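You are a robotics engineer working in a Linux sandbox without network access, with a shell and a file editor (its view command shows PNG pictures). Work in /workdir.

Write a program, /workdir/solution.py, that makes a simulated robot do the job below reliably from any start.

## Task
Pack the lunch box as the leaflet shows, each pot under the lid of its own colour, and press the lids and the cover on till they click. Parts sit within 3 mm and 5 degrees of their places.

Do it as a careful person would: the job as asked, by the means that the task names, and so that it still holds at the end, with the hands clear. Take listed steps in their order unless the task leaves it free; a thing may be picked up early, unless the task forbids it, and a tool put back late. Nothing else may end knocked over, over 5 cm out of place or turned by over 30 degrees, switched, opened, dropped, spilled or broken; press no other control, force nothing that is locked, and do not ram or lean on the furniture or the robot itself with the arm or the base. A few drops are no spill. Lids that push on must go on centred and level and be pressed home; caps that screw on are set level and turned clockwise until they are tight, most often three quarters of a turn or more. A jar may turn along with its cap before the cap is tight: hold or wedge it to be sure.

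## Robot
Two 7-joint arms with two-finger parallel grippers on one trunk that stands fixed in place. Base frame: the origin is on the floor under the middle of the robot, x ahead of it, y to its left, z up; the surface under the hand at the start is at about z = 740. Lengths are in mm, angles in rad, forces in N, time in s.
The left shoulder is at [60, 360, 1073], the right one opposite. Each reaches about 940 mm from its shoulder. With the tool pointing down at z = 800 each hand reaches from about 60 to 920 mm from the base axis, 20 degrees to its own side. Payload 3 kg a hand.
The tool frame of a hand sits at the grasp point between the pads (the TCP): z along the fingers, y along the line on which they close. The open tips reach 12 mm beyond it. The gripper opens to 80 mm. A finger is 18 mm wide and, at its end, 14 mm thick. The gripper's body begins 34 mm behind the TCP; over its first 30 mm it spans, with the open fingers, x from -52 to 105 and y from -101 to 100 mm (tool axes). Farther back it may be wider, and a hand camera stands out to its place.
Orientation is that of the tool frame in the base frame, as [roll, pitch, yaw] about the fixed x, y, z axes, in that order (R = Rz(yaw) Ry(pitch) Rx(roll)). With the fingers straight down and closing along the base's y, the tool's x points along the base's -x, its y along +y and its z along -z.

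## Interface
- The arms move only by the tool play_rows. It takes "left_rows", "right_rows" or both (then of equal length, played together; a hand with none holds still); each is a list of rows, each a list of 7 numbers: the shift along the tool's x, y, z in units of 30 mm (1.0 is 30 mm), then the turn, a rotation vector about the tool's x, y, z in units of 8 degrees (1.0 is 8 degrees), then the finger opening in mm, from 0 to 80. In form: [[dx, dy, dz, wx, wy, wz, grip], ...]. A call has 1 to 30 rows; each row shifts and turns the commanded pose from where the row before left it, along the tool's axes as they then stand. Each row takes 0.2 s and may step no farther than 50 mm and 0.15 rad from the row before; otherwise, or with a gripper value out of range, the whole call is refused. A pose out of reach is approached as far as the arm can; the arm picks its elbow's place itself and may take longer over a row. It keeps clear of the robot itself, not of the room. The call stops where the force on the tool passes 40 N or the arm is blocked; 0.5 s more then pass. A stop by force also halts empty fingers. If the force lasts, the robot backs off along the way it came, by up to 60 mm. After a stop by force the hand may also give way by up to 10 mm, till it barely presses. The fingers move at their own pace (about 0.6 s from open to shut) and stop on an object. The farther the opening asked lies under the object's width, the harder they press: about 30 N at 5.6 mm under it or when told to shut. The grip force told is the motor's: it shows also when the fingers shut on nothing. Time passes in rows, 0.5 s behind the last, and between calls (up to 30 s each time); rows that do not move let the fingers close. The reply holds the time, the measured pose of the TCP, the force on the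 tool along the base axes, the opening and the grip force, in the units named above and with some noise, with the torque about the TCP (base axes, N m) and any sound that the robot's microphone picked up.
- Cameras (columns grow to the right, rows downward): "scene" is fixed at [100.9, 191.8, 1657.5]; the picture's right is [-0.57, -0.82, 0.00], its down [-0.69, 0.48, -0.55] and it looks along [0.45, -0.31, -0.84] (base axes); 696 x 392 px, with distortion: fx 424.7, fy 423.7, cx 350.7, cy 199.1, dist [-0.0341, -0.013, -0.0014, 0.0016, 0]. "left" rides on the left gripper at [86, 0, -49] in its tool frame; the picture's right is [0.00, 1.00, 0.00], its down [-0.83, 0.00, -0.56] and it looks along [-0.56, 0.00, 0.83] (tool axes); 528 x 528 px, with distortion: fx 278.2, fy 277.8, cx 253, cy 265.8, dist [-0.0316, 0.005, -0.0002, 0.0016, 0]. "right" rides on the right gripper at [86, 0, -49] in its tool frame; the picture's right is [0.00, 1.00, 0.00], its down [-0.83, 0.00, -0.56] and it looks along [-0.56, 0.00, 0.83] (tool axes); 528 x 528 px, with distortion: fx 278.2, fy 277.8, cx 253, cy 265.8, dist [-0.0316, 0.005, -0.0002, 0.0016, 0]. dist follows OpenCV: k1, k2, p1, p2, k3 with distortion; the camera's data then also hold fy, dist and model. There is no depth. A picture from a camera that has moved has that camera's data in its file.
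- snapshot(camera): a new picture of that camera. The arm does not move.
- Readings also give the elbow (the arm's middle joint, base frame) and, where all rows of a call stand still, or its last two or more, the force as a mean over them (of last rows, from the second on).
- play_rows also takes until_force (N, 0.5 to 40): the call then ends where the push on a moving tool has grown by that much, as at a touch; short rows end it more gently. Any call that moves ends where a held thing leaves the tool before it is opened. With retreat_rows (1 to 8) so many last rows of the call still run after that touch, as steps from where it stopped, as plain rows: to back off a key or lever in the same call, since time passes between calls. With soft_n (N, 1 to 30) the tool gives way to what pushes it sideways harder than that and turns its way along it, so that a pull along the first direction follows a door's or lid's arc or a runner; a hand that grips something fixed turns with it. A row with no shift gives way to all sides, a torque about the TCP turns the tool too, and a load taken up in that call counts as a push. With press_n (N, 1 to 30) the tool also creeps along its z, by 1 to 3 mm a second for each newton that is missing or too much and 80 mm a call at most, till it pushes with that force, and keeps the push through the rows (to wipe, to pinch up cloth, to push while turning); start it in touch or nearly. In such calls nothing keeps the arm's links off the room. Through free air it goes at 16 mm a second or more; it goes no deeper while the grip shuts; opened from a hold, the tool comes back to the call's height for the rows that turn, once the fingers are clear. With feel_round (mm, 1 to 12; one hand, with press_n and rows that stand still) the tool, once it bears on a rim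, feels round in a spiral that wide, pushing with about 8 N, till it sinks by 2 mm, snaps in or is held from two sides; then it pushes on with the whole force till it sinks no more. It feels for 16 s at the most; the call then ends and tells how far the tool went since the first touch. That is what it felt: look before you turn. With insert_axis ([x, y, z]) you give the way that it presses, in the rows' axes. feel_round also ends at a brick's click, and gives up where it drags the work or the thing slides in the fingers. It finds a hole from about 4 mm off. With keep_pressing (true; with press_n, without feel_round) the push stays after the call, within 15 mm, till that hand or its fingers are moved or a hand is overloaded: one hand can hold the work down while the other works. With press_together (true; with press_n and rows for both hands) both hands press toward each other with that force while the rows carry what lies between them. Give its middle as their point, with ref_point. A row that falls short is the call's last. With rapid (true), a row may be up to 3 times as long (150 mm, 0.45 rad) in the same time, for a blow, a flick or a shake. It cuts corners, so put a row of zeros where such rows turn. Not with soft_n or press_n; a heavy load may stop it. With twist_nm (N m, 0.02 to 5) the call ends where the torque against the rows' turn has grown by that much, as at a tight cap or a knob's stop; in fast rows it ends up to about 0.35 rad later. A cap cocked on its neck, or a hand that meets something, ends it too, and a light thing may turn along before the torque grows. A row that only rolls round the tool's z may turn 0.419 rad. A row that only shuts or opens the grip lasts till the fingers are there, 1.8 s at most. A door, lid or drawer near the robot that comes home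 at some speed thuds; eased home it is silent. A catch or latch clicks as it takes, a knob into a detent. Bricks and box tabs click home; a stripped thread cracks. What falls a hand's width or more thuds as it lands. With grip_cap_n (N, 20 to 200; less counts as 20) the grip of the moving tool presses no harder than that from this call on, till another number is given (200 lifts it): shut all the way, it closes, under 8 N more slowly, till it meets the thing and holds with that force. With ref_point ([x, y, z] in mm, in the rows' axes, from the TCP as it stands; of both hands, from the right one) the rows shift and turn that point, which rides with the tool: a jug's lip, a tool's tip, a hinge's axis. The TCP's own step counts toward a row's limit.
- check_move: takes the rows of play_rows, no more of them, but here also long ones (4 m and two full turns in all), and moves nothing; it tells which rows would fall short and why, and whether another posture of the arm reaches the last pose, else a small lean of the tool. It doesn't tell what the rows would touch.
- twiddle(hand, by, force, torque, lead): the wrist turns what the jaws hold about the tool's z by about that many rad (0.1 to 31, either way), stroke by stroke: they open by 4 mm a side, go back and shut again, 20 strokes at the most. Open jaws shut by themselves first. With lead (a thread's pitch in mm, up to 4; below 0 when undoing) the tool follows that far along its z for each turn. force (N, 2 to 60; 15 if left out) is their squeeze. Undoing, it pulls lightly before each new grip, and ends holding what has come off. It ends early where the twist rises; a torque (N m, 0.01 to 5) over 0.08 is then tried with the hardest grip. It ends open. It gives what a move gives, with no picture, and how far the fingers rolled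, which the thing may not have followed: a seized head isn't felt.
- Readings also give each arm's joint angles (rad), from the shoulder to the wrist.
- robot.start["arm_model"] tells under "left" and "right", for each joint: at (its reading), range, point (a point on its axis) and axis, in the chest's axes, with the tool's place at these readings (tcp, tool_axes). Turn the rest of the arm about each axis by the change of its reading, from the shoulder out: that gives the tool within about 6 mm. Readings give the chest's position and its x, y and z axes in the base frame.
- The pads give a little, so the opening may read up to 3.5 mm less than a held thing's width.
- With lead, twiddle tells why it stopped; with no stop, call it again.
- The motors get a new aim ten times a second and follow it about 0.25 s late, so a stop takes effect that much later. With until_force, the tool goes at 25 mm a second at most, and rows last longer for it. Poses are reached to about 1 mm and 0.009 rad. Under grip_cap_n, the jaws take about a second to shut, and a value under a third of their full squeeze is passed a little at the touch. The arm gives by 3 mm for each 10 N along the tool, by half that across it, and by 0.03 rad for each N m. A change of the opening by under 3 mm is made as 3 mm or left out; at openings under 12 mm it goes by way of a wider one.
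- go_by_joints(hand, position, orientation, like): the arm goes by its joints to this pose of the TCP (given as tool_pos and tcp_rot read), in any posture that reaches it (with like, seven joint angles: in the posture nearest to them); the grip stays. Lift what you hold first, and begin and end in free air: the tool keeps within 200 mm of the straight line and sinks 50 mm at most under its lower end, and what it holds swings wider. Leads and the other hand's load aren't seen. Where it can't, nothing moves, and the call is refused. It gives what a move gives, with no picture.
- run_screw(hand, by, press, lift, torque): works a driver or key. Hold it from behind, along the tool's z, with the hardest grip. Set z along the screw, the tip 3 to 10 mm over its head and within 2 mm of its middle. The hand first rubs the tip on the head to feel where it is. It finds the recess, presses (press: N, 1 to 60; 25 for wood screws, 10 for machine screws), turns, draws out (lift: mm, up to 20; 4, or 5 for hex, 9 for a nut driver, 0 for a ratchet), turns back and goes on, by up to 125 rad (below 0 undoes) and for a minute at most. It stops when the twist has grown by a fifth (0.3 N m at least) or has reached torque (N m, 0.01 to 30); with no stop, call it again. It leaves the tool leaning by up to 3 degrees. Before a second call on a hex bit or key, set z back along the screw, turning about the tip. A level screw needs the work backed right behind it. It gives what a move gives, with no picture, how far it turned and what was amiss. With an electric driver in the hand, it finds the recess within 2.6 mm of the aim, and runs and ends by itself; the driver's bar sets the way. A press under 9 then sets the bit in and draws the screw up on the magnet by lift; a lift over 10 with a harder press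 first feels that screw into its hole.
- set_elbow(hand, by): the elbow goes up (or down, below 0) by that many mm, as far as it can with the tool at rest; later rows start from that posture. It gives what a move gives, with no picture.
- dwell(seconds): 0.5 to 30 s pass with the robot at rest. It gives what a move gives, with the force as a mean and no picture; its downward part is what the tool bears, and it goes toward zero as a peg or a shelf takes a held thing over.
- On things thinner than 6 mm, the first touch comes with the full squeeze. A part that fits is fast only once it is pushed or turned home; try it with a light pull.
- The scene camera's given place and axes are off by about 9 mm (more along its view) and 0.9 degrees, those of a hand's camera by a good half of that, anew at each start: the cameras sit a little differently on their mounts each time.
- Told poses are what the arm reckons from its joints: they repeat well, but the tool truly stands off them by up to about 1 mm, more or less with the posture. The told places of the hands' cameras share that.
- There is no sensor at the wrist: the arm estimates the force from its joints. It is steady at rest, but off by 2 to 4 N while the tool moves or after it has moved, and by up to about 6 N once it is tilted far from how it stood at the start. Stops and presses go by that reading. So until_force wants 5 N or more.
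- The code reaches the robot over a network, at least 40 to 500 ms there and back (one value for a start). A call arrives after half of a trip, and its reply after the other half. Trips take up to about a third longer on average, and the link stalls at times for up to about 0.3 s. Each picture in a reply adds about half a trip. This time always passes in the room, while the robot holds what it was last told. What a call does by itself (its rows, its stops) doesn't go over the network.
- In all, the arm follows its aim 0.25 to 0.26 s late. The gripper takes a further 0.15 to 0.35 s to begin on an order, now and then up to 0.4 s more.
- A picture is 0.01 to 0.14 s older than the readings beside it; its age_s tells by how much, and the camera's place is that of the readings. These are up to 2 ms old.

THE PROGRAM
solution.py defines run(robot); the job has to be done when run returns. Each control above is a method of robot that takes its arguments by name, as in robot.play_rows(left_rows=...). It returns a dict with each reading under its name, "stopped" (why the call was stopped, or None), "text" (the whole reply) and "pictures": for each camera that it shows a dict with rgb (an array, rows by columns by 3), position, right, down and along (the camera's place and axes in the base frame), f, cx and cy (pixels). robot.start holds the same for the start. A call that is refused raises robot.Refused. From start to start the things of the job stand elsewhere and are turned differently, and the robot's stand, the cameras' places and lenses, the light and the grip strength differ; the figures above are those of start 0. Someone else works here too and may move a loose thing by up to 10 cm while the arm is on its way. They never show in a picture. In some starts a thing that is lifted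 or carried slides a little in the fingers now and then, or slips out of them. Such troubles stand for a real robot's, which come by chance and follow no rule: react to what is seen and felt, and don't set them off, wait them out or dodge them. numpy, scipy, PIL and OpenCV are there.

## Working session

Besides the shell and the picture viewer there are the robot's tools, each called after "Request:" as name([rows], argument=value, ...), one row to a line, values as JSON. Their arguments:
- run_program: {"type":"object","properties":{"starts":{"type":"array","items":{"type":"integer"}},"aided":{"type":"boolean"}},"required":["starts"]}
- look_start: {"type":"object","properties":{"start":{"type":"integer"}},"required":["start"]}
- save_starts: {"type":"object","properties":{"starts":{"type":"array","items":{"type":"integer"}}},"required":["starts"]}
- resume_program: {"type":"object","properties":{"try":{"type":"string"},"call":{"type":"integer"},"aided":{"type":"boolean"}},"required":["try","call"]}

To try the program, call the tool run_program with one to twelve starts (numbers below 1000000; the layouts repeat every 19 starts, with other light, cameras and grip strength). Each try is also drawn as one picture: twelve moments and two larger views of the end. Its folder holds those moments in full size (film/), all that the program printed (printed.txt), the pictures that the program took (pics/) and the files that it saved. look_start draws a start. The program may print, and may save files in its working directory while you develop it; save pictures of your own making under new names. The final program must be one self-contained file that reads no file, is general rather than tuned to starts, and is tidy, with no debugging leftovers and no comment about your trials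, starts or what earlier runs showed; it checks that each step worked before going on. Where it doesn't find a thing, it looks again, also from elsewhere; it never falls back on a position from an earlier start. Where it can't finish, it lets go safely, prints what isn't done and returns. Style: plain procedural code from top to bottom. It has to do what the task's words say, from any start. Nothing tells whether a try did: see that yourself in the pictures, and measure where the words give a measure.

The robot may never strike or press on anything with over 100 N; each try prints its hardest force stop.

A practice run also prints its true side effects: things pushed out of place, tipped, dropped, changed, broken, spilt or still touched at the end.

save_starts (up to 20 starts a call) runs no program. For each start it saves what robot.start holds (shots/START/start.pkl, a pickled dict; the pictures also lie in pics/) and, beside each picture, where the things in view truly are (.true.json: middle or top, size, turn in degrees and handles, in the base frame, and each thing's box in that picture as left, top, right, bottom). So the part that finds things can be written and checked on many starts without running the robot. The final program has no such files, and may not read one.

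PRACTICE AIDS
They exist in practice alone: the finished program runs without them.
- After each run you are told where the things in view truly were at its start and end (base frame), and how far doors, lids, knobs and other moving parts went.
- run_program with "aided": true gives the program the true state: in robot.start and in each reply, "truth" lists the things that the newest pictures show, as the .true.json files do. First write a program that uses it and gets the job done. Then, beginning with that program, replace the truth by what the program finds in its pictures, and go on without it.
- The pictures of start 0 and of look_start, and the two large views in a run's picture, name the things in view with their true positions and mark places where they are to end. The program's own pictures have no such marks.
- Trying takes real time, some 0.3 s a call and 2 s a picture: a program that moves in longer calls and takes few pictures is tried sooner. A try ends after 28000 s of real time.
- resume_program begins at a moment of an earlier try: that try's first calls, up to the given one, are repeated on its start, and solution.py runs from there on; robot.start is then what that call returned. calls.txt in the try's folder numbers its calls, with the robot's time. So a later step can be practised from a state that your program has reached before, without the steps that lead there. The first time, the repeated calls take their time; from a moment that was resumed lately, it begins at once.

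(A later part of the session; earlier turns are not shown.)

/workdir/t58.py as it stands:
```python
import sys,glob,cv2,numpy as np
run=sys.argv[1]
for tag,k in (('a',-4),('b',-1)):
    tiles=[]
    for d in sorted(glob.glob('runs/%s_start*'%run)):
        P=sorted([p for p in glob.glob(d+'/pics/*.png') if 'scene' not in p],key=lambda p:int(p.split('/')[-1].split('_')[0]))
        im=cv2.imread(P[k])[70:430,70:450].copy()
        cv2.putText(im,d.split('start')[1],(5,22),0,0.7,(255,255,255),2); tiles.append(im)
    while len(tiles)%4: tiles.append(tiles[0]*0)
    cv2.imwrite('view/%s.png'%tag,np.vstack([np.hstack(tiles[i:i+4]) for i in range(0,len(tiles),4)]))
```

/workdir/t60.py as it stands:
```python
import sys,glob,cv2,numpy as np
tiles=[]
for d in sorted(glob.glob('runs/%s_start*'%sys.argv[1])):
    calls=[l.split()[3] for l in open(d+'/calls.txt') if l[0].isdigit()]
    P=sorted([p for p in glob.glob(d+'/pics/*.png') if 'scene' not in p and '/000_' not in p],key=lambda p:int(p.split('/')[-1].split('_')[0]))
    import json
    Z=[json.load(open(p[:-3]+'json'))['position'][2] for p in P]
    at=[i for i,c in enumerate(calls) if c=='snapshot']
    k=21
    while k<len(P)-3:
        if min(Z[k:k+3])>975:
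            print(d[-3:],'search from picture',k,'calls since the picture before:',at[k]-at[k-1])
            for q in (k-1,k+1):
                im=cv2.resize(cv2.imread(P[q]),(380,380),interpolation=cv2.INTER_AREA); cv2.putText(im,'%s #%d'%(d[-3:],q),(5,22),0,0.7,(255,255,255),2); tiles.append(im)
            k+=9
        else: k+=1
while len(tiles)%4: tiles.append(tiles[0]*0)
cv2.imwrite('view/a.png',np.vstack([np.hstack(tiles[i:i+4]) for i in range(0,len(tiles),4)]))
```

Request:
run_program(starts=[226,229,230,231,232,233,234,235,236,237,238,239])

```text
start 226: the program ran to its end; ended at 734 s after 433 calls; force stops 0; side effects: none; picture: runs/049_start226/film.png
truly, at the start (base frame, mm): lunch box middle [686.0, -180.0, 753.0], turned -76.0 degrees; white divider middle [477.0, -362.0, 760.0], turned -87.0 degrees; orange divider middle [519.0, -359.0, 760.0], turned -87.0 degrees; red pot middle [428.0, -117.0, 761.0], turned -77.0 degrees; yellow pot middle [517.0, -123.0, 761.0], turned 179.0 degrees; green pot middle [532.0, 94.0, 761.0], turned -95.0 degrees; blue pot middle [459.0, 10.0, 761.0], turned 124.0 degrees; ice pack middle [604.0, -375.0, 757.0], turned -2.0 degrees; picnic spoon middle [495.0, -490.0, 746.0], turned 79.0 degrees; red lid middle [573.0, 2.0, 746.0], turned 13.0 degrees; yellow lid middle [733.0, -12.0, 746.0], turned -81.0 degrees; green lid middle [489.0, -230.0, 746.0], turned -139.0 degrees; blue lid middle [656.0, 94.0, 746.0], turned 62.0 degrees; lunch box cover middle [737.0, -409.0, 768.0], turned -84.0 degrees; crank grip middle [650.0, 183.0, 758.0], turned -90.0 degrees; dome nut middle [592.0, 235.0, 751.0], turned -90.0 degrees
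truly, at the end (base frame, mm): lunch box middle [687.0, -180.0, 753.0], turned -76.0 degrees; white divider middle [681.0, -154.0, 760.0], turned -76.0 degrees; orange divider middle [681.0, -154.0, 760.0], turned -166.0 degrees; red pot middle [702.0, -115.0, 765.0], turned -71.0 degrees; yellow pot middle [718.0, -179.0, 765.0], turned 162.0 degrees; green pot middle [643.0, -129.0, 765.0], turned -126.0 degrees; blue pot middle [659.0, -194.0, 765.0], turned 94.0 degrees; ice pack middle [703.0, -243.0, 761.0], turned -76.0 degrees; picnic spoon middle [703.0, -243.0, 779.0], turned -76.0 degrees; red lid middle [702.0, -115.0, 783.0], turned -3.0 degrees; yellow lid middle [718.0, -179.0, 783.0], turned -93.0 degrees; green lid middle [643.0, -129.0, 783.0], turned -139.0 degrees; blue lid middle [659.0, -194.0, 783.0], turned 46.0 degrees; lunch box cover middle [687.0, -180.0, 787.0], turned -76.0 degrees; napkin middle [423.0, -699.0, 759.0], its own corners [[512.0, -659.0, 741.0], [508.0, -757.0, 744.0], [405.0, -792.0, 741.0], [366.0, -588.0, 743.0]], 25% lying open; thumb nut middle [530.0, 360.0, 746.0], turned -90.0 degrees

start 229: the program ran to its end; ended at 909 s after 505 calls; force stops 0; side effects: none; picture: runs/049_start229/film.png
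truly, at the start (base frame, mm): lunch box middle [691.0, -109.0, 753.0], turned 164.0 degrees; white divider middle [477.0, -349.0, 760.0], turned -101.0 degrees; orange divider middle [518.0, -357.0, 760.0], turned -101.0 degrees; red pot middle [391.0, -181.0, 761.0], turned 17.0 degrees; yellow pot middle [693.0, 48.0, 761.0], turned 165.0 degrees; green pot middle [494.0, -135.0, 761.0], turned -71.0 degrees; blue pot middle [581.0, 192.0, 761.0], turned -176.0 degrees; ice pack middle [623.0, -339.0, 757.0], turned -3.0 degrees; picnic spoon middle [579.0, -492.0, 746.0], turned -1.0 degrees; red lid middle [351.0, 174.0, 746.0], turned -11.0 degrees; yellow lid middle [735.0, 160.0, 746.0], turned -123.0 degrees; green lid middle [364.0, -96.0, 746.0], turned -96.0 degrees; blue lid middle [895.0, 144.0, 746.0], turned 101.0 degrees; lunch box cover middle [746.0, -317.0, 768.0], turned -93.0 degrees; slotted block middle [497.0, -353.0, 746.0], turned -101.0 degrees; grinding cone middle [530.0, 285.0, 753.0], turned -90.0 degrees
truly, at the end (base frame, mm): lunch box middle [693.0, -109.0, 753.0], turned 165.0 degrees; orange divider middle [718.0, -115.0, 760.0], turned -105.0 degrees; red pot middle [742.0, -155.0, 765.0], turned -30.0 degrees; yellow pot middle [678.0, -138.0, 765.0], turned 117.0 degrees; red lid middle [742.0, -155.0, 783.0], turned -87.0 degrees; yellow lid middle [678.0, -138.0, 783.0], turned 176.0 degrees; green lid middle [757.0, -95.0, 783.0], turned -148.0 degrees; blue lid middle [695.0, -77.0, 783.0], turned -9.0 degrees; lunch box cover middle [693.0, -109.0, 787.0], turned 165.0 degrees; napkin middle [423.0, -649.0, 759.0], its own corners [[512.0, -609.0, 741.0], [508.0, -707.0, 744.0], [405.0, -742.0, 741.0], [366.0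, -538.0, 743.0]], 25% lying open; bearing bush middle [587.0, 410.0, 749.0], turned -90.0 degrees; slotted block middle [497.0, -353.0, 746.0], turned -101.0 degrees; mill case middle [690.0, 535.0, 825.0], turned -90.0 degrees; pillar middle [659.0, 400.0, 781.0], turned -90.0 degrees; pillar middle [715.0, 400.0, 781.0], turned -90.0 degrees

start 230: the program ran to its end; ended at 1076 s after 610 calls; force stops 0; side effects: none; picture: runs/049_start230/film.png
truly, at the start (base frame, mm): lunch box middle [680.0, -80.0, 753.0], turned -90.0 degrees; white divider middle [556.0, -273.0, 760.0], turned -89.0 degrees; orange divider middle [598.0, -273.0, 760.0], turned -89.0 degrees; red pot middle [452.0, 95.0, 761.0], turned -22.0 degrees; yellow pot middle [568.0, -5.0, 761.0], turned -11.0 degrees; green pot middle [552.0, 89.0, 761.0], turned -124.0 degrees; blue pot middle [554.0, 179.0, 761.0], turned -62.0 degrees; ice pack middle [457.0, -171.0, 757.0], turned 121.0 degrees; picnic spoon middle [445.0, -341.0, 746.0], turned 174.0 degrees; red lid middle [803.0, 47.0, 746.0], turned 130.0 degrees; yellow lid middle [805.0, 210.0, 746.0], turned -119.0 degrees; green lid middle [710.0, 133.0, 746.0], turned -37.0 degrees; blue lid middle [808.0, -131.0, 746.0], turned -113.0 degrees; lunch box cover middle [741.0, -359.0, 768.0], turned -63.0 degrees; crank grip middle [700.0, 283.0, 758.0], turned -90.0 degrees; dome nut middle [642.0, 335.0, 751.0], turned -90.0 degrees
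truly, at the end (base frame, mm): lunch box middle [681.0, -80.0, 753.0], turned -90.0 degrees; white divider middle [681.0, -53.0, 760.0], turned -90.0 degrees; orange divider middle [681.0, -53.0, 760.0], turned -180.0 degrees; red pot middle [710.0, -21.0, 765.0], turned -67.0 degrees; yellow pot middle [711.0, -85.0, 765.0], turned -41.0 degrees; blue pot middle [649.0, -86.0, 765.0], turned -113.0 degrees; ice pack middle [681.0, -145.0, 761.0], turned 90.0 degrees; picnic spoon middle [680.0, -145.0, 779.0], turned -90.0 degrees; red lid middle [710.0, -21.0, 783.0], turned 24.0 degrees; yellow lid middle [711.0, -85.0, 783.0], turned -103.0 degrees; green lid middle [649.0, -20.0, 783.0], turned 12.0 degrees; blue lid middle [649.0, -86.0, 783.0], turned -80.0 degrees; lunch box cover middle [681.0, -80.0, 787.0], turned -90.0 degrees; napkin middle [473.0, -599.0, 759.0], its own corners [[562.0, -559.0, 741.0], [558.0, -657.0, 744.0], [455.0, -692.0, 741.0], [416.0, -488.0, 743.0]], 25% lying open; thumb nut middle [580.0, 460.0, 746.0], turned -90.0 degrees; thumb nut middle [580.0, 402.0, 746.0], turned -90.0 degrees

start 231: the program ran to its end; ended at 816 s after 470 calls; force stops 0; side effects: none; picture: runs/049_start231/film.png
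truly, at the start (base frame, mm): lunch box middle [557.0, -141.0, 753.0], turned 164.0 degrees; white divider middle [460.0, -342.0, 760.0], turned -89.0 degrees; orange divider middle [502.0, -341.0, 760.0], turned -89.0 degrees; red pot middle [370.0, -95.0, 761.0], turned 22.0 degrees; yellow pot middle [470.0, 190.0, 761.0], turned 7.0 degrees; green pot middle [599.0, 32.0, 761.0], turned 62.0 degrees; blue pot middle [584.0, 190.0, 761.0], turned -27.0 degrees; ice pack middle [732.0, -133.0, 757.0], turned 177.0 degrees; picnic spoon middle [519.0, -474.0, 746.0], turned -115.0 degrees; red lid middle [754.0, 166.0, 746.0], turned -45.0 degrees; yellow lid middle [731.0, 72.0, 746.0], turned -167.0 degrees; green lid middle [449.0, 41.0, 746.0], turned -56.0 degrees; blue lid middle [899.0, 179.0, 746.0], turned 154.0 degrees; lunch box cover middle [741.0, -357.0, 768.0], turned -91.0 degrees; crank grip middle [650.0, 233.0, 758.0], turned -90.0 degrees; dome nut middle [592.0, 285.0, 751.0], turned -90.0 degrees
truly, at the end (base frame, mm): lunch box middle [558.0, -141.0, 753.0], turned 164.0 degrees; orange divider middle [584.0, -148.0, 760.0], turned -106.0 degrees; red pot middle [608.0, -188.0, 765.0], turned -32.0 degrees; yellow pot middle [543.0, -170.0, 765.0], turned -64.0 degrees; ice pack middle [494.0, -124.0, 761.0], turned 164.0 degrees; red lid middle [608.0, -188.0, 783.0], turned -47.0 degrees; blue lid middle [561.0, -110.0, 783.0], turned 24.0 degrees; lunch box cover middle [558.0, -141.0, 787.0], turned 164.0 degrees; napkin middle [423.0, -649.0, 759.0], its own corners [[512.0, -609.0, 741.0], [508.0, -707.0, 744.0], [405.0, -742.0, 741.0], [366.0, -538.0, 743.0]], 25% lying open; thumb nut middle [530.0, 410.0, 746.0], turned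 -90.0 degrees; bearing bush middle [587.0, 410.0, 749.0], turned -90.0 degrees; thumb nut middle [530.0, 352.0, 746.0], turned -90.0 degrees; slotted block middle [481.0, -342.0, 746.0], turned -89.0 degrees; copper spacer middle [587.0, 352.0, 744.0], turned -90.0 degrees; grinding cone middle [530.0, 285.0, 753.0], turned -90.0 degrees; dome nut middle [592.0, 285.0, 751.0], turned -90.0 degrees

start 232: the program ran to its end; ended at 825 s after 437 calls; force stops 0; side effects: none; picture: runs/049_start232/film.png
truly, at the start (base frame, mm): lunch box middle [435.0, -89.0, 753.0], turned 14.0 degrees; white divider middle [474.0, -298.0, 760.0], turned -91.0 degrees; orange divider middle [516.0, -299.0, 760.0], turned -91.0 degrees; red pot middle [524.0, 180.0, 761.0], turned 84.0 degrees; yellow pot middle [758.0, 37.0, 761.0], turned 7.0 degrees; green pot middle [659.0, -7.0, 761.0], turned -21.0 degrees; blue pot middle [487.0, 68.0, 761.0], turned 103.0 degrees; ice pack middle [602.0, -314.0, 757.0], turned -4.0 degrees; picnic spoon middle [591.0, -113.0, 746.0], turned -174.0 degrees; red lid middle [614.0, 191.0, 746.0], turned 34.0 degrees; yellow lid middle [777.0, 251.0, 746.0], turned 91.0 degrees; green lid middle [652.0, 94.0, 746.0], turned 36.0 degrees; blue lid middle [729.0, -134.0, 746.0], turned -106.0 degrees; lunch box cover middle [718.0, -321.0, 768.0], turned -89.0 degrees; grinding cone middle [530.0, 335.0, 753.0], turned -90.0 degrees; dome nut middle [592.0, 335.0, 751.0], turned -90.0 degrees
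truly, at the end (base frame, mm): lunch box middle [436.0, -89.0, 753.0], turned 14.0 degrees; white divider middle [410.0, -95.0, 760.0], turned -166.0 degrees; orange divider middle [410.0, -95.0, 760.0], turned -76.0 degrees; red pot middle [371.0, -73.0, 765.0], turned 48.0 degrees; yellow pot middle [434.0, -58.0, 765.0], turned -65.0 degrees; green pot middle [386.0, -132.0, 765.0], turned -40.0 degrees; blue pot middle [449.0, -118.0, 765.0], turned 73.0 degrees; ice pack middle [499.0, -74.0, 761.0], turned 13.0 degrees; picnic spoon middle [500.0, -74.0, 779.0], turned 13.0 degrees; red lid middle [371.0, -73.0, 783.0], turned -29.0 degrees; yellow lid middle [434.0, -58.0, 783.0], turned -121.0 degrees; green lid middle [386.0, -132.0, 783.0], turned -9.0 degrees; blue lid middle [449.0, -118.0, 783.0], turned -108.0 degrees; lunch box cover middle [436.0, -89.0, 787.0], turned -166.0 degrees; napkin middle [423.0, -599.0, 759.0], its own corners [[512.0, -559.0, 741.0], [508.0, -657.0, 744.0], [405.0, -692.0, 741.0], [366.0, -488.0, 743.0]], 25% lying open; pillar middle [659.0, 450.0, 781.0], turned -90.0 degrees

start 233: the program ran to its end; ended at 905 s after 518 calls; force stops 0; side effects: none; picture: runs/049_start233/film.png
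truly, at the start (base frame, mm): lunch box middle [677.0, -13.0, 753.0], turned -92.0 degrees; white divider middle [549.0, -208.0, 760.0], turned -94.0 degrees; orange divider middle [591.0, -211.0, 760.0], turned -94.0 degrees; red pot middle [673.0, 191.0, 761.0], turned 31.0 degrees; yellow pot middle [513.0, -61.0, 761.0], turned -10.0 degrees; green pot middle [809.0, -81.0, 761.0], turned 43.0 degrees; blue pot middle [473.0, 174.0, 761.0], turned -61.0 degrees; ice pack middle [649.0, -241.0, 757.0], turned 0.0 degrees; picnic spoon middle [427.0, -203.0, 746.0], turned -79.0 degrees; red lid middle [575.0, 194.0, 746.0], turned -143.0 degrees; yellow lid middle [800.0, 100.0, 746.0], turned 66.0 degrees; green lid middle [500.0, 69.0, 746.0], turned -80.0 degrees; blue lid middle [876.0, 287.0, 746.0], turned -112.0 degrees; lunch box cover middle [769.0, -262.0, 768.0], turned -97.0 degrees; grinding cone middle [580.0, 385.0, 753.0], turned -90.0 degrees; dome nut middle [642.0, 385.0, 751.0], turned -90.0 degrees
truly, at the end (base frame, mm): lunch box middle [679.0, -13.0, 753.0], turned -92.0 degrees; ice pack middle [676.0, -78.0, 761.0], turned -92.0 degrees; picnic spoon middle [677.0, -78.0, 779.0], turned -92.0 degrees; red lid middle [712.0, 46.0, 783.0], turned -127.0 degrees; yellow lid middle [710.0, -21.0, 783.0], turned 22.0 degrees; green lid middle [650.0, 47.0, 783.0], turned -126.0 degrees; blue lid middle [648.0, -18.0, 783.0], turned -101.0 degrees; lunch box cover middle [679.0, -13.0, 787.0], turned -92.0 degrees; napkin middle [473.0, -549.0, 759.0], its own corners [[562.0, -509.0, 741.0], [558.0, -607.0, 744.0], [455.0, -642.0, 741.0], [416.0, -438.0, 743.0]], 25% lying open; thumb nut middle [580.0, 510.0, 746.0], turned -90.0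 degrees; thumb nut middle [580.0, 452.0, 746.0], turned -90.0 degrees; bearing bush middle [637.0, 510.0, 749.0], turned -90.0 degrees; grinding cone middle [580.0, 385.0, 753.0], turned -90.0 degrees; red slat middle [410.0, -870.0, 746.0], turned -92.0 degrees; copper spacer middle [637.0, 452.0, 744.0], turned -90.0 degrees; red slat middle [470.0, -870.0, 746.0], turned -89.0 degrees

start 234: the program ran to its end; ended at 880 s after 427 calls; force stops 0; side effects: none; picture: runs/049_start234/film.png
truly, at the start (base frame, mm): lunch box middle [630.0, -30.0, 753.0], turned -90.0 degrees; white divider middle [486.0, -237.0, 760.0], turned -94.0 degrees; orange divider middle [528.0, -240.0, 760.0], turned -94.0 degrees; red pot middle [713.0, 133.0, 761.0], turned 7.0 degrees; yellow pot middle [495.0, 181.0, 761.0], turned -84.0 degrees; green pot middle [442.0, -101.0, 761.0], turned -15.0 degrees; blue pot middle [508.0, 64.0, 761.0], turned -140.0 degrees; ice pack middle [327.0, -214.0, 757.0], turned -118.0 degrees; picnic spoon middle [457.0, -380.0, 746.0], turned -72.0 degrees; red lid middle [582.0, 227.0, 746.0], turned 7.0 degrees; yellow lid middle [761.0, -55.0, 746.0], turned -42.0 degrees; green lid middle [607.0, 129.0, 746.0], turned 22.0 degrees; blue lid middle [833.0, 289.0, 746.0], turned 175.0 degrees; lunch box cover middle [685.0, -261.0, 768.0], turned -78.0 degrees; dome nut middle [592.0, 385.0, 751.0], turned -90.0 degrees; grinding cone middle [530.0, 385.0, 753.0], turned -90.0 degrees
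truly, at the end (base frame, mm): lunch box middle [630.0, -29.0, 753.0], turned -90.0 degrees; white divider middle [630.0, -3.0, 760.0], turned -90.0 degrees; orange divider middle [630.0, -3.0, 760.0], turned -180.0 degrees; red pot middle [660.0, 30.0, 765.0], turned 25.0 degrees; yellow pot middle [660.0, -37.0, 765.0], turned -142.0 degrees; blue pot middle [598.0, -36.0, 765.0], turned 153.0 degrees; ice pack middle [631.0, -94.0, 761.0], turned 90.0 degrees; picnic spoon middle [631.0, -95.0, 779.0], turned -90.0 degrees; red lid middle [660.0, 30.0, 783.0], turned 28.0 degrees; yellow lid middle [660.0, -37.0, 783.0], turned -8.0 degrees; green lid middle [599.0, 29.0, 783.0], turned -35.0 degrees; blue lid middle [598.0, -36.0, 783.0], turned 144.0 degrees; lunch box cover middle [630.0, -29.0, 787.0], turned -90.0 degrees; napkin middle [423.0, -549.0, 759.0], its own corners [[512.0, -509.0, 741.0], [508.0, -607.0, 744.0], [405.0, -642.0, 741.0], [366.0, -438.0, 743.0]], 25% lying open; thumb nut middle [530.0, 452.0, 746.0], turned -90.0 degrees; grinding cone middle [530.0, 385.0, 753.0], turned -90.0 degrees

start 235: the program ran to its end; ended at 1052 s after 524 calls; force stops 0; side effects: none; picture: runs/049_start235/film.png
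truly, at the start (base frame, mm): lunch box middle [694.0, -88.0, 753.0], turned 174.0 degrees; white divider middle [570.0, -330.0, 760.0], turned -75.0 degrees; orange divider middle [611.0, -320.0, 760.0], turned -75.0 degrees; red pot middle [545.0, -74.0, 761.0], turned 3.0 degrees; yellow pot middle [432.0, 122.0, 761.0], turned -50.0 degrees; green pot middle [613.0, 177.0, 761.0], turned 71.0 degrees; blue pot middle [403.0, -56.0, 761.0], turned 129.0 degrees; ice pack middle [590.0, -463.0, 757.0], turned -67.0 degrees; picnic spoon middle [479.0, -187.0, 746.0], turned -130.0 degrees; red lid middle [731.0, 72.0, 746.0], turned -157.0 degrees; yellow lid middle [850.0, 165.0, 746.0], turned 12.0 degrees; green lid middle [826.0, 62.0, 746.0], turned 55.0 degrees; blue lid middle [581.0, 59.0, 746.0], turned -43.0 degrees; lunch box cover middle [764.0, -304.0, 768.0], turned -90.0 degrees; crank grip middle [700.0, 233.0, 758.0], turned -90.0 degrees; dome nut middle [642.0, 285.0, 751.0], turned -90.0 degrees
truly, at the end (base frame, mm): lunch box middle [696.0, -87.0, 753.0], turned 175.0 degrees; orange divider middle [722.0, -90.0, 760.0], turned -95.0 degrees; red pot middle [751.0, -124.0, 765.0], turned -32.0 degrees; yellow pot middle [686.0, -118.0, 765.0], turned -114.0 degrees; ice pack middle [629.0, -82.0, 761.0], turned -5.0 degrees; red lid middle [751.0, -124.0, 783.0], turned 121.0 degrees; yellow lid middle [686.0, -118.0, 783.0], turned -84.0 degrees; green lid middle [756.0, -63.0, 783.0], turned -87.0 degrees; lunch box cover middle [696.0, -87.0, 787.0], turned 175.0 degrees; napkin middle [473.0, -649.0, 759.0], its own corners [[562.0, -609.0, 741.0], [558.0, -707.0, 744.0], [455.0, -742.0, 741.0], [416.0, -538.0, 743.0]], 25%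 lying open; mill case middle [740.0, 535.0, 825.0], turned -90.0 degrees; slotted block middle [591.0, -325.0, 746.0], turned -75.0 degrees

start 236: the program ran to its end; ended at 1096 s after 583 calls; force stops 0; side effects: none; picture: runs/049_start236/film.png
truly, at the start (base frame, mm): lunch box middle [568.0, -135.0, 753.0], turned 165.0 degrees; white divider middle [491.0, -364.0, 760.0], turned -101.0 degrees; orange divider middle [532.0, -372.0, 760.0], turned -101.0 degrees; red pot middle [568.0, 147.0, 761.0], turned -84.0 degrees; yellow pot middle [678.0, 6.0, 761.0], turned -124.0 degrees; green pot middle [478.0, 130.0, 761.0], turned 64.0 degrees; blue pot middle [679.0, 161.0, 761.0], turned -156.0 degrees; ice pack middle [752.0, -177.0, 757.0], turned 17.0 degrees; picnic spoon middle [606.0, -371.0, 746.0], turned -175.0 degrees; red lid middle [563.0, 22.0, 746.0], turned 162.0 degrees; yellow lid middle [767.0, -54.0, 746.0], turned 22.0 degrees; green lid middle [334.0, -19.0, 746.0], turned -177.0 degrees; blue lid middle [806.0, 159.0, 746.0], turned 38.0 degrees; lunch box cover middle [732.0, -358.0, 768.0], turned -90.0 degrees; slotted block middle [511.0, -368.0, 746.0], turned -101.0 degrees; grinding cone middle [530.0, 285.0, 753.0], turned -90.0 degrees
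truly, at the end (base frame, mm): lunch box middle [568.0, -133.0, 753.0], turned 165.0 degrees; white divider middle [594.0, -140.0, 760.0], turned 165.0 degrees; orange divider middle [594.0, -140.0, 760.0], turned -105.0 degrees; red pot middle [618.0, -178.0, 765.0], turned -113.0 degrees; yellow pot middle [555.0, -161.0, 765.0], turned -172.0 degrees; green pot middle [633.0, -119.0, 765.0], turned -12.0 degrees; blue pot middle [570.0, -102.0, 765.0], turned -161.0 degrees; ice pack middle [505.0, -117.0, 761.0], turned -15.0 degrees; picnic spoon middle [505.0, -116.0, 779.0], turned 165.0 degrees; red lid middle [618.0, -178.0, 783.0], turned 105.0 degrees; yellow lid middle [555.0, -161.0, 783.0], turned 25.0 degrees; green lid middle [633.0, -119.0, 783.0], turned 142.0 degrees; blue lid middle [570.0, -102.0, 783.0], turned 23.0 degrees; lunch box cover middle [568.0, -133.0, 787.0], turned 165.0 degrees; napkin middle [423.0, -649.0, 759.0], its own corners [[512.0, -609.0, 741.0], [508.0, -707.0, 744.0], [405.0, -742.0, 741.0], [366.0, -538.0, 743.0]], 25% lying open; thumb nut middle [530.0, 410.0, 746.0], turned -90.0 degrees

start 237: the program ran to its end; ended at 1050 s after 593 calls; force stops 0; side effects: none; picture: runs/049_start237/film.png
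truly, at the start (base frame, mm): lunch box middle [662.0, -89.0, 753.0], turned 8.0 degrees; white divider middle [439.0, -267.0, 760.0], turned -80.0 degrees; orange divider middle [481.0, -260.0, 760.0], turned -80.0 degrees; red pot middle [557.0, 164.0, 761.0], turned -53.0 degrees; yellow pot middle [453.0, -56.0, 761.0], turned 150.0 degrees; green pot middle [672.0, 77.0, 761.0], turned 24.0 degrees; blue pot middle [897.0, 203.0, 761.0], turned -173.0 degrees; ice pack middle [464.0, -137.0, 757.0], turned 91.0 degrees; picnic spoon middle [395.0, -417.0, 746.0], turned -4.0 degrees; red lid middle [760.0, 118.0, 746.0], turned -108.0 degrees; yellow lid middle [768.0, 216.0, 746.0], turned 15.0 degrees; green lid middle [342.0, -62.0, 746.0], turned 65.0 degrees; blue lid middle [572.0, 73.0, 746.0], turned 170.0 degrees; lunch box cover middle [683.0, -350.0, 768.0], turned -167.0 degrees; crank grip middle [650.0, 283.0, 758.0], turned -90.0 degrees; dome nut middle [592.0, 335.0, 751.0], turned -90.0 degrees
truly, at the end (base frame, mm): lunch box middle [663.0, -90.0, 753.0], turned 8.0 degrees; white divider middle [637.0, -93.0, 760.0], turned -172.0 degrees; orange divider middle [637.0, -94.0, 760.0], turned -82.0 degrees; red pot middle [600.0, -67.0, 765.0], turned -90.0 degrees; yellow pot middle [665.0, -58.0, 765.0], turned 119.0 degrees; green pot middle [609.0, -128.0, 765.0], turned -3.0 degrees; blue pot middle [673.0, -119.0, 765.0], turned 106.0 degrees; ice pack middle [727.0, -79.0, 761.0], turned -173.0 degrees; picnic spoon middle [728.0, -81.0, 779.0], turned 8.0 degrees; red lid middle [600.0, -67.0, 783.0], turned 172.0 degrees; yellow lid middle [665.0, -58.0, 783.0], turned 112.0 degrees; green lid middle [609.0, -128.0, 783.0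], turned 32.0 degrees; blue lid middle [673.0, -119.0, 783.0], turned 134.0 degrees; lunch box cover middle [663.0, -90.0, 787.0], turned -172.0 degrees; napkin middle [423.0, -599.0, 759.0], its own corners [[512.0, -559.0, 741.0], [508.0, -657.0, 744.0], [405.0, -692.0, 741.0], [366.0, -488.0, 743.0]], 25% lying open; thumb nut middle [530.0, 460.0, 746.0], turned -90.0 degrees

start 238: the program ran to its end; ended at 811 s after 460 calls; force stops 0; side effects: none; picture: runs/049_start238/film.png
truly, at the start (base frame, mm): lunch box middle [677.0, -212.0, 753.0], turned -8.0 degrees; white divider middle [513.0, -430.0, 760.0], turned -81.0 degrees; orange divider middle [554.0, -423.0, 760.0], turned -81.0 degrees; red pot middle [536.0, 21.0, 761.0], turned 91.0 degrees; yellow pot middle [342.0, 55.0, 761.0], turned -135.0 degrees; green pot middle [443.0, 19.0, 761.0], turned 97.0 degrees; blue pot middle [718.0, 34.0, 761.0], turned -147.0 degrees; ice pack middle [394.0, -442.0, 757.0], turned 24.0 degrees; picnic spoon middle [456.0, -288.0, 746.0], turned -136.0 degrees; red lid middle [472.0, -133.0, 746.0], turned -25.0 degrees; yellow lid middle [732.0, 135.0, 746.0], turned 73.0 degrees; green lid middle [589.0, -65.0, 746.0], turned 62.0 degrees; blue lid middle [856.0, 82.0, 746.0], turned 135.0 degrees; lunch box cover middle [699.0, -465.0, 768.0], turned -117.0 degrees; slotted block middle [533.0, -426.0, 746.0], turned -81.0 degrees; grinding cone middle [530.0, 235.0, 753.0], turned -90.0 degrees
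truly, at the end (base frame, mm): lunch box middle [678.0, -212.0, 753.0], turned -8.0 degrees; white divider middle [651.0, -208.0, 760.0], turned 172.0 degrees; orange divider middle [651.0, -208.0, 760.0], turned -98.0 degrees; red pot middle [623.0, -172.0, 765.0], turned 38.0 degrees; yellow pot middle [688.0, -182.0, 765.0], turned 165.0 degrees; green pot middle [614.0, -234.0, 765.0], turned 45.0 degrees; blue pot middle [679.0, -243.0, 765.0], turned 178.0 degrees; ice pack middle [741.0, -221.0, 761.0], turned -8.0 degrees; picnic spoon middle [741.0, -221.0, 779.0], turned -8.0 degrees; red lid middle [623.0, -172.0, 783.0], turned -62.0 degrees; yellow lid middle [688.0, -182.0, 783.0], turned 94.0 degrees; green lid middle [614.0, -234.0, 783.0], turned 24.0 degrees; blue lid middle [679.0, -243.0, 783.0], turned 39.0 degrees; lunch box cover middle [678.0, -212.0, 787.0], turned 172.0 degrees; napkin middle [423.0, -699.0, 759.0], its own corners [[512.0, -659.0, 741.0], [508.0, -757.0, 744.0], [405.0, -792.0, 741.0], [366.0, -588.0, 743.0]], 25% lying open; slotted block middle [533.0, -426.0, 746.0], turned -81.0 degrees

start 239: the program ran to its end; ended at 1003 s after 529 calls; force stops 0; side effects: none; picture: runs/049_start239/film.png
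truly, at the start (base frame, mm): lunch box middle [630.0, -80.0, 753.0], turned -90.0 degrees; white divider middle [495.0, -285.0, 760.0], turned -104.0 degrees; orange divider middle [535.0, -295.0, 760.0], turned -104.0 degrees; red pot middle [371.0, -142.0, 761.0], turned 49.0 degrees; yellow pot middle [459.0, -21.0, 761.0], turned -13.0 degrees; green pot middle [465.0, -107.0, 761.0], turned -142.0 degrees; blue pot middle [633.0, 80.0, 761.0], turned 127.0 degrees; ice pack middle [613.0, -273.0, 757.0], turned 9.0 degrees; picnic spoon middle [526.0, -414.0, 746.0], turned 104.0 degrees; red lid middle [798.0, 230.0, 746.0], turned -142.0 degrees; yellow lid middle [589.0, 200.0, 746.0], turned -25.0 degrees; green lid middle [757.0, -68.0, 746.0], turned 43.0 degrees; blue lid middle [350.0, 179.0, 746.0], turned 55.0 degrees; lunch box cover middle [732.0, -308.0, 768.0], turned -90.0 degrees; grinding cone middle [530.0, 335.0, 753.0], turned -90.0 degrees; dome nut middle [592.0, 335.0, 751.0], turned -90.0 degrees
truly, at the end (base frame, mm): lunch box middle [631.0, -80.0, 753.0], turned -90.0 degrees; white divider middle [631.0, -53.0, 760.0], turned -90.0 degrees; orange divider middle [632.0, -53.0, 760.0], turned 180.0 degrees; red pot middle [663.0, -22.0, 765.0], turned 17.0 degrees; yellow pot middle [662.0, -87.0, 765.0], turned -57.0 degrees; green pot middle [600.0, -20.0, 765.0], turned -171.0 degrees; blue pot middle [599.0, -86.0, 765.0], turned 87.0 degrees; ice pack middle [630.0, -144.0, 761.0], turned -90.0 degrees; picnic spoon middle [632.0, -145.0, 779.0], turned -91.0 degrees; red lid middle [663.0, -22.0, 783.0], turned 104.0 degrees; yellow lid middle [662.0, -87.0, 783.0], turned 5.0 degrees; green lid middle [600.0, -20.0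, 783.0], turned 74.0 degrees; lunch box cover middle [631.0, -80.0, 787.0], turned -90.0 degrees; napkin middle [423.0, -599.0, 759.0], its own corners [[512.0, -559.0, 741.0], [508.0, -657.0, 744.0], [405.0, -692.0, 741.0], [366.0, -488.0, 743.0]], 25% lying open; thumb nut middle [530.0, 460.0, 746.0], turned -90.0 degrees; mill case middle [690.0, 585.0, 825.0], turned -90.0 degrees
```

```bash
cd /workdir && cp solution.py solution_final_v4.py && cmp solution.py runs/049_start229/solution.py && python3 t59.py 049 2>&1 | tail -40; python3 t60.py 049 2>&1 | tail -40
```

```text
226 True red 1.1 (0.98) yellow 0.4 (0.97) green 0.4 (0.86) blue 0.4 (0.96) ice 0.4/0.1° (0.97) spoon 0.4/-0.2° (0.99)
229 True red 0.3 (0.90) yellow 0.6 (0.99) green 0.5 (0.89) blue 0.2 (0.94) ice 0.5/0.3° (0.91) spoon 0.1/0.3° (0.98)
230 True red 0.9 (0.98) yellow 0.6 (1.00) green 1.0 (0.95) blue 0.8 (1.00) ice 0.2/0.2° (0.90) spoon 0.4/-0.1° (0.98)
231 True red 0.6 (0.92) yellow 0.8 (1.00) green 0.3 (0.89) blue 0.1 (0.96) ice 1.6/0.2° (0.97) spoon 1.3/0.1° (1.00)
232 True red 0.6 (0.90) yellow 0.9 (1.00) green 1.3 (0.93) blue 0.5 (1.00) ice 0.5/-0.1° (0.93) spoon 0.7/-0.1° (0.99)
233 True red 0.5 (0.78) yellow 1.1 (0.97) green 0.6 (0.94) blue 0.5 (1.00) ice 0.6/-0.2° (0.96) spoon 0.5/-0.0° (1.00)
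234 True red 1.2 (0.86) yellow 1.2 (0.99) green 1.3 (0.91) blue 0.8 (0.97) ice 1.0/0.4° (0.95) spoon 1.5/-0.2° (0.93)
235 True red 0.6 (0.97) yellow 0.3 (0.97) green 1.2 (0.87) blue 0.3 (0.93) ice 2.0/0.1° (0.94) spoon 1.2/-0.3° (0.96)
236 True red 0.0 (0.83) yellow 0.4 (1.00) green 0.8 (0.98) blue 0.4 (1.00) ice 1.1/0.2° (0.92) spoon 0.1/0.3° (1.00)
237 True red 0.5 (0.89) yellow 0.9 (0.95) green 0.6 (0.88) blue 0.7 (0.98) ice 1.7/-0.9° (0.98) spoon 0.3/-0.2° (0.99)
238 True red 0.7 (0.86) yellow 0.5 (0.90) green 0.5 (0.83) blue 1.2 (0.98) ice 1.2/-0.2° (0.98) spoon 1.2/0.3° (0.98)
239 True red 1.1 (0.93) yellow 0.7 (1.00) green 0.1 (0.89) blue 0.7 (0.93) ice 1.3/0.1° (0.96) spoon 1.1/-0.3° (1.00)
230 search from picture 22 calls since the picture before: 13
230 search from picture 61 calls since the picture before: 11
236 search from picture 38 calls since the picture before: 10
236 search from picture 71 calls since the picture before: 11
237 search from picture 41 calls since the picture before: 3
239 search from picture 28 calls since the picture before: 3
239 search from picture 65 calls since the picture before: 12
```

```bash
cd /workdir && cp view/a.png view/searches049.png; python3 t58.py 049 2>&1 | tail; for s in 226 229 230 231 232 233 234 235 236 237 238 239; do echo "== $s"; cat runs/049_start$s/printed.txt | head -20; done
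```

```text
== 226
== 229
== 230
== 231
== 232
== 233
== 234
== 235
== 236
== 237
== 238
== 239
```

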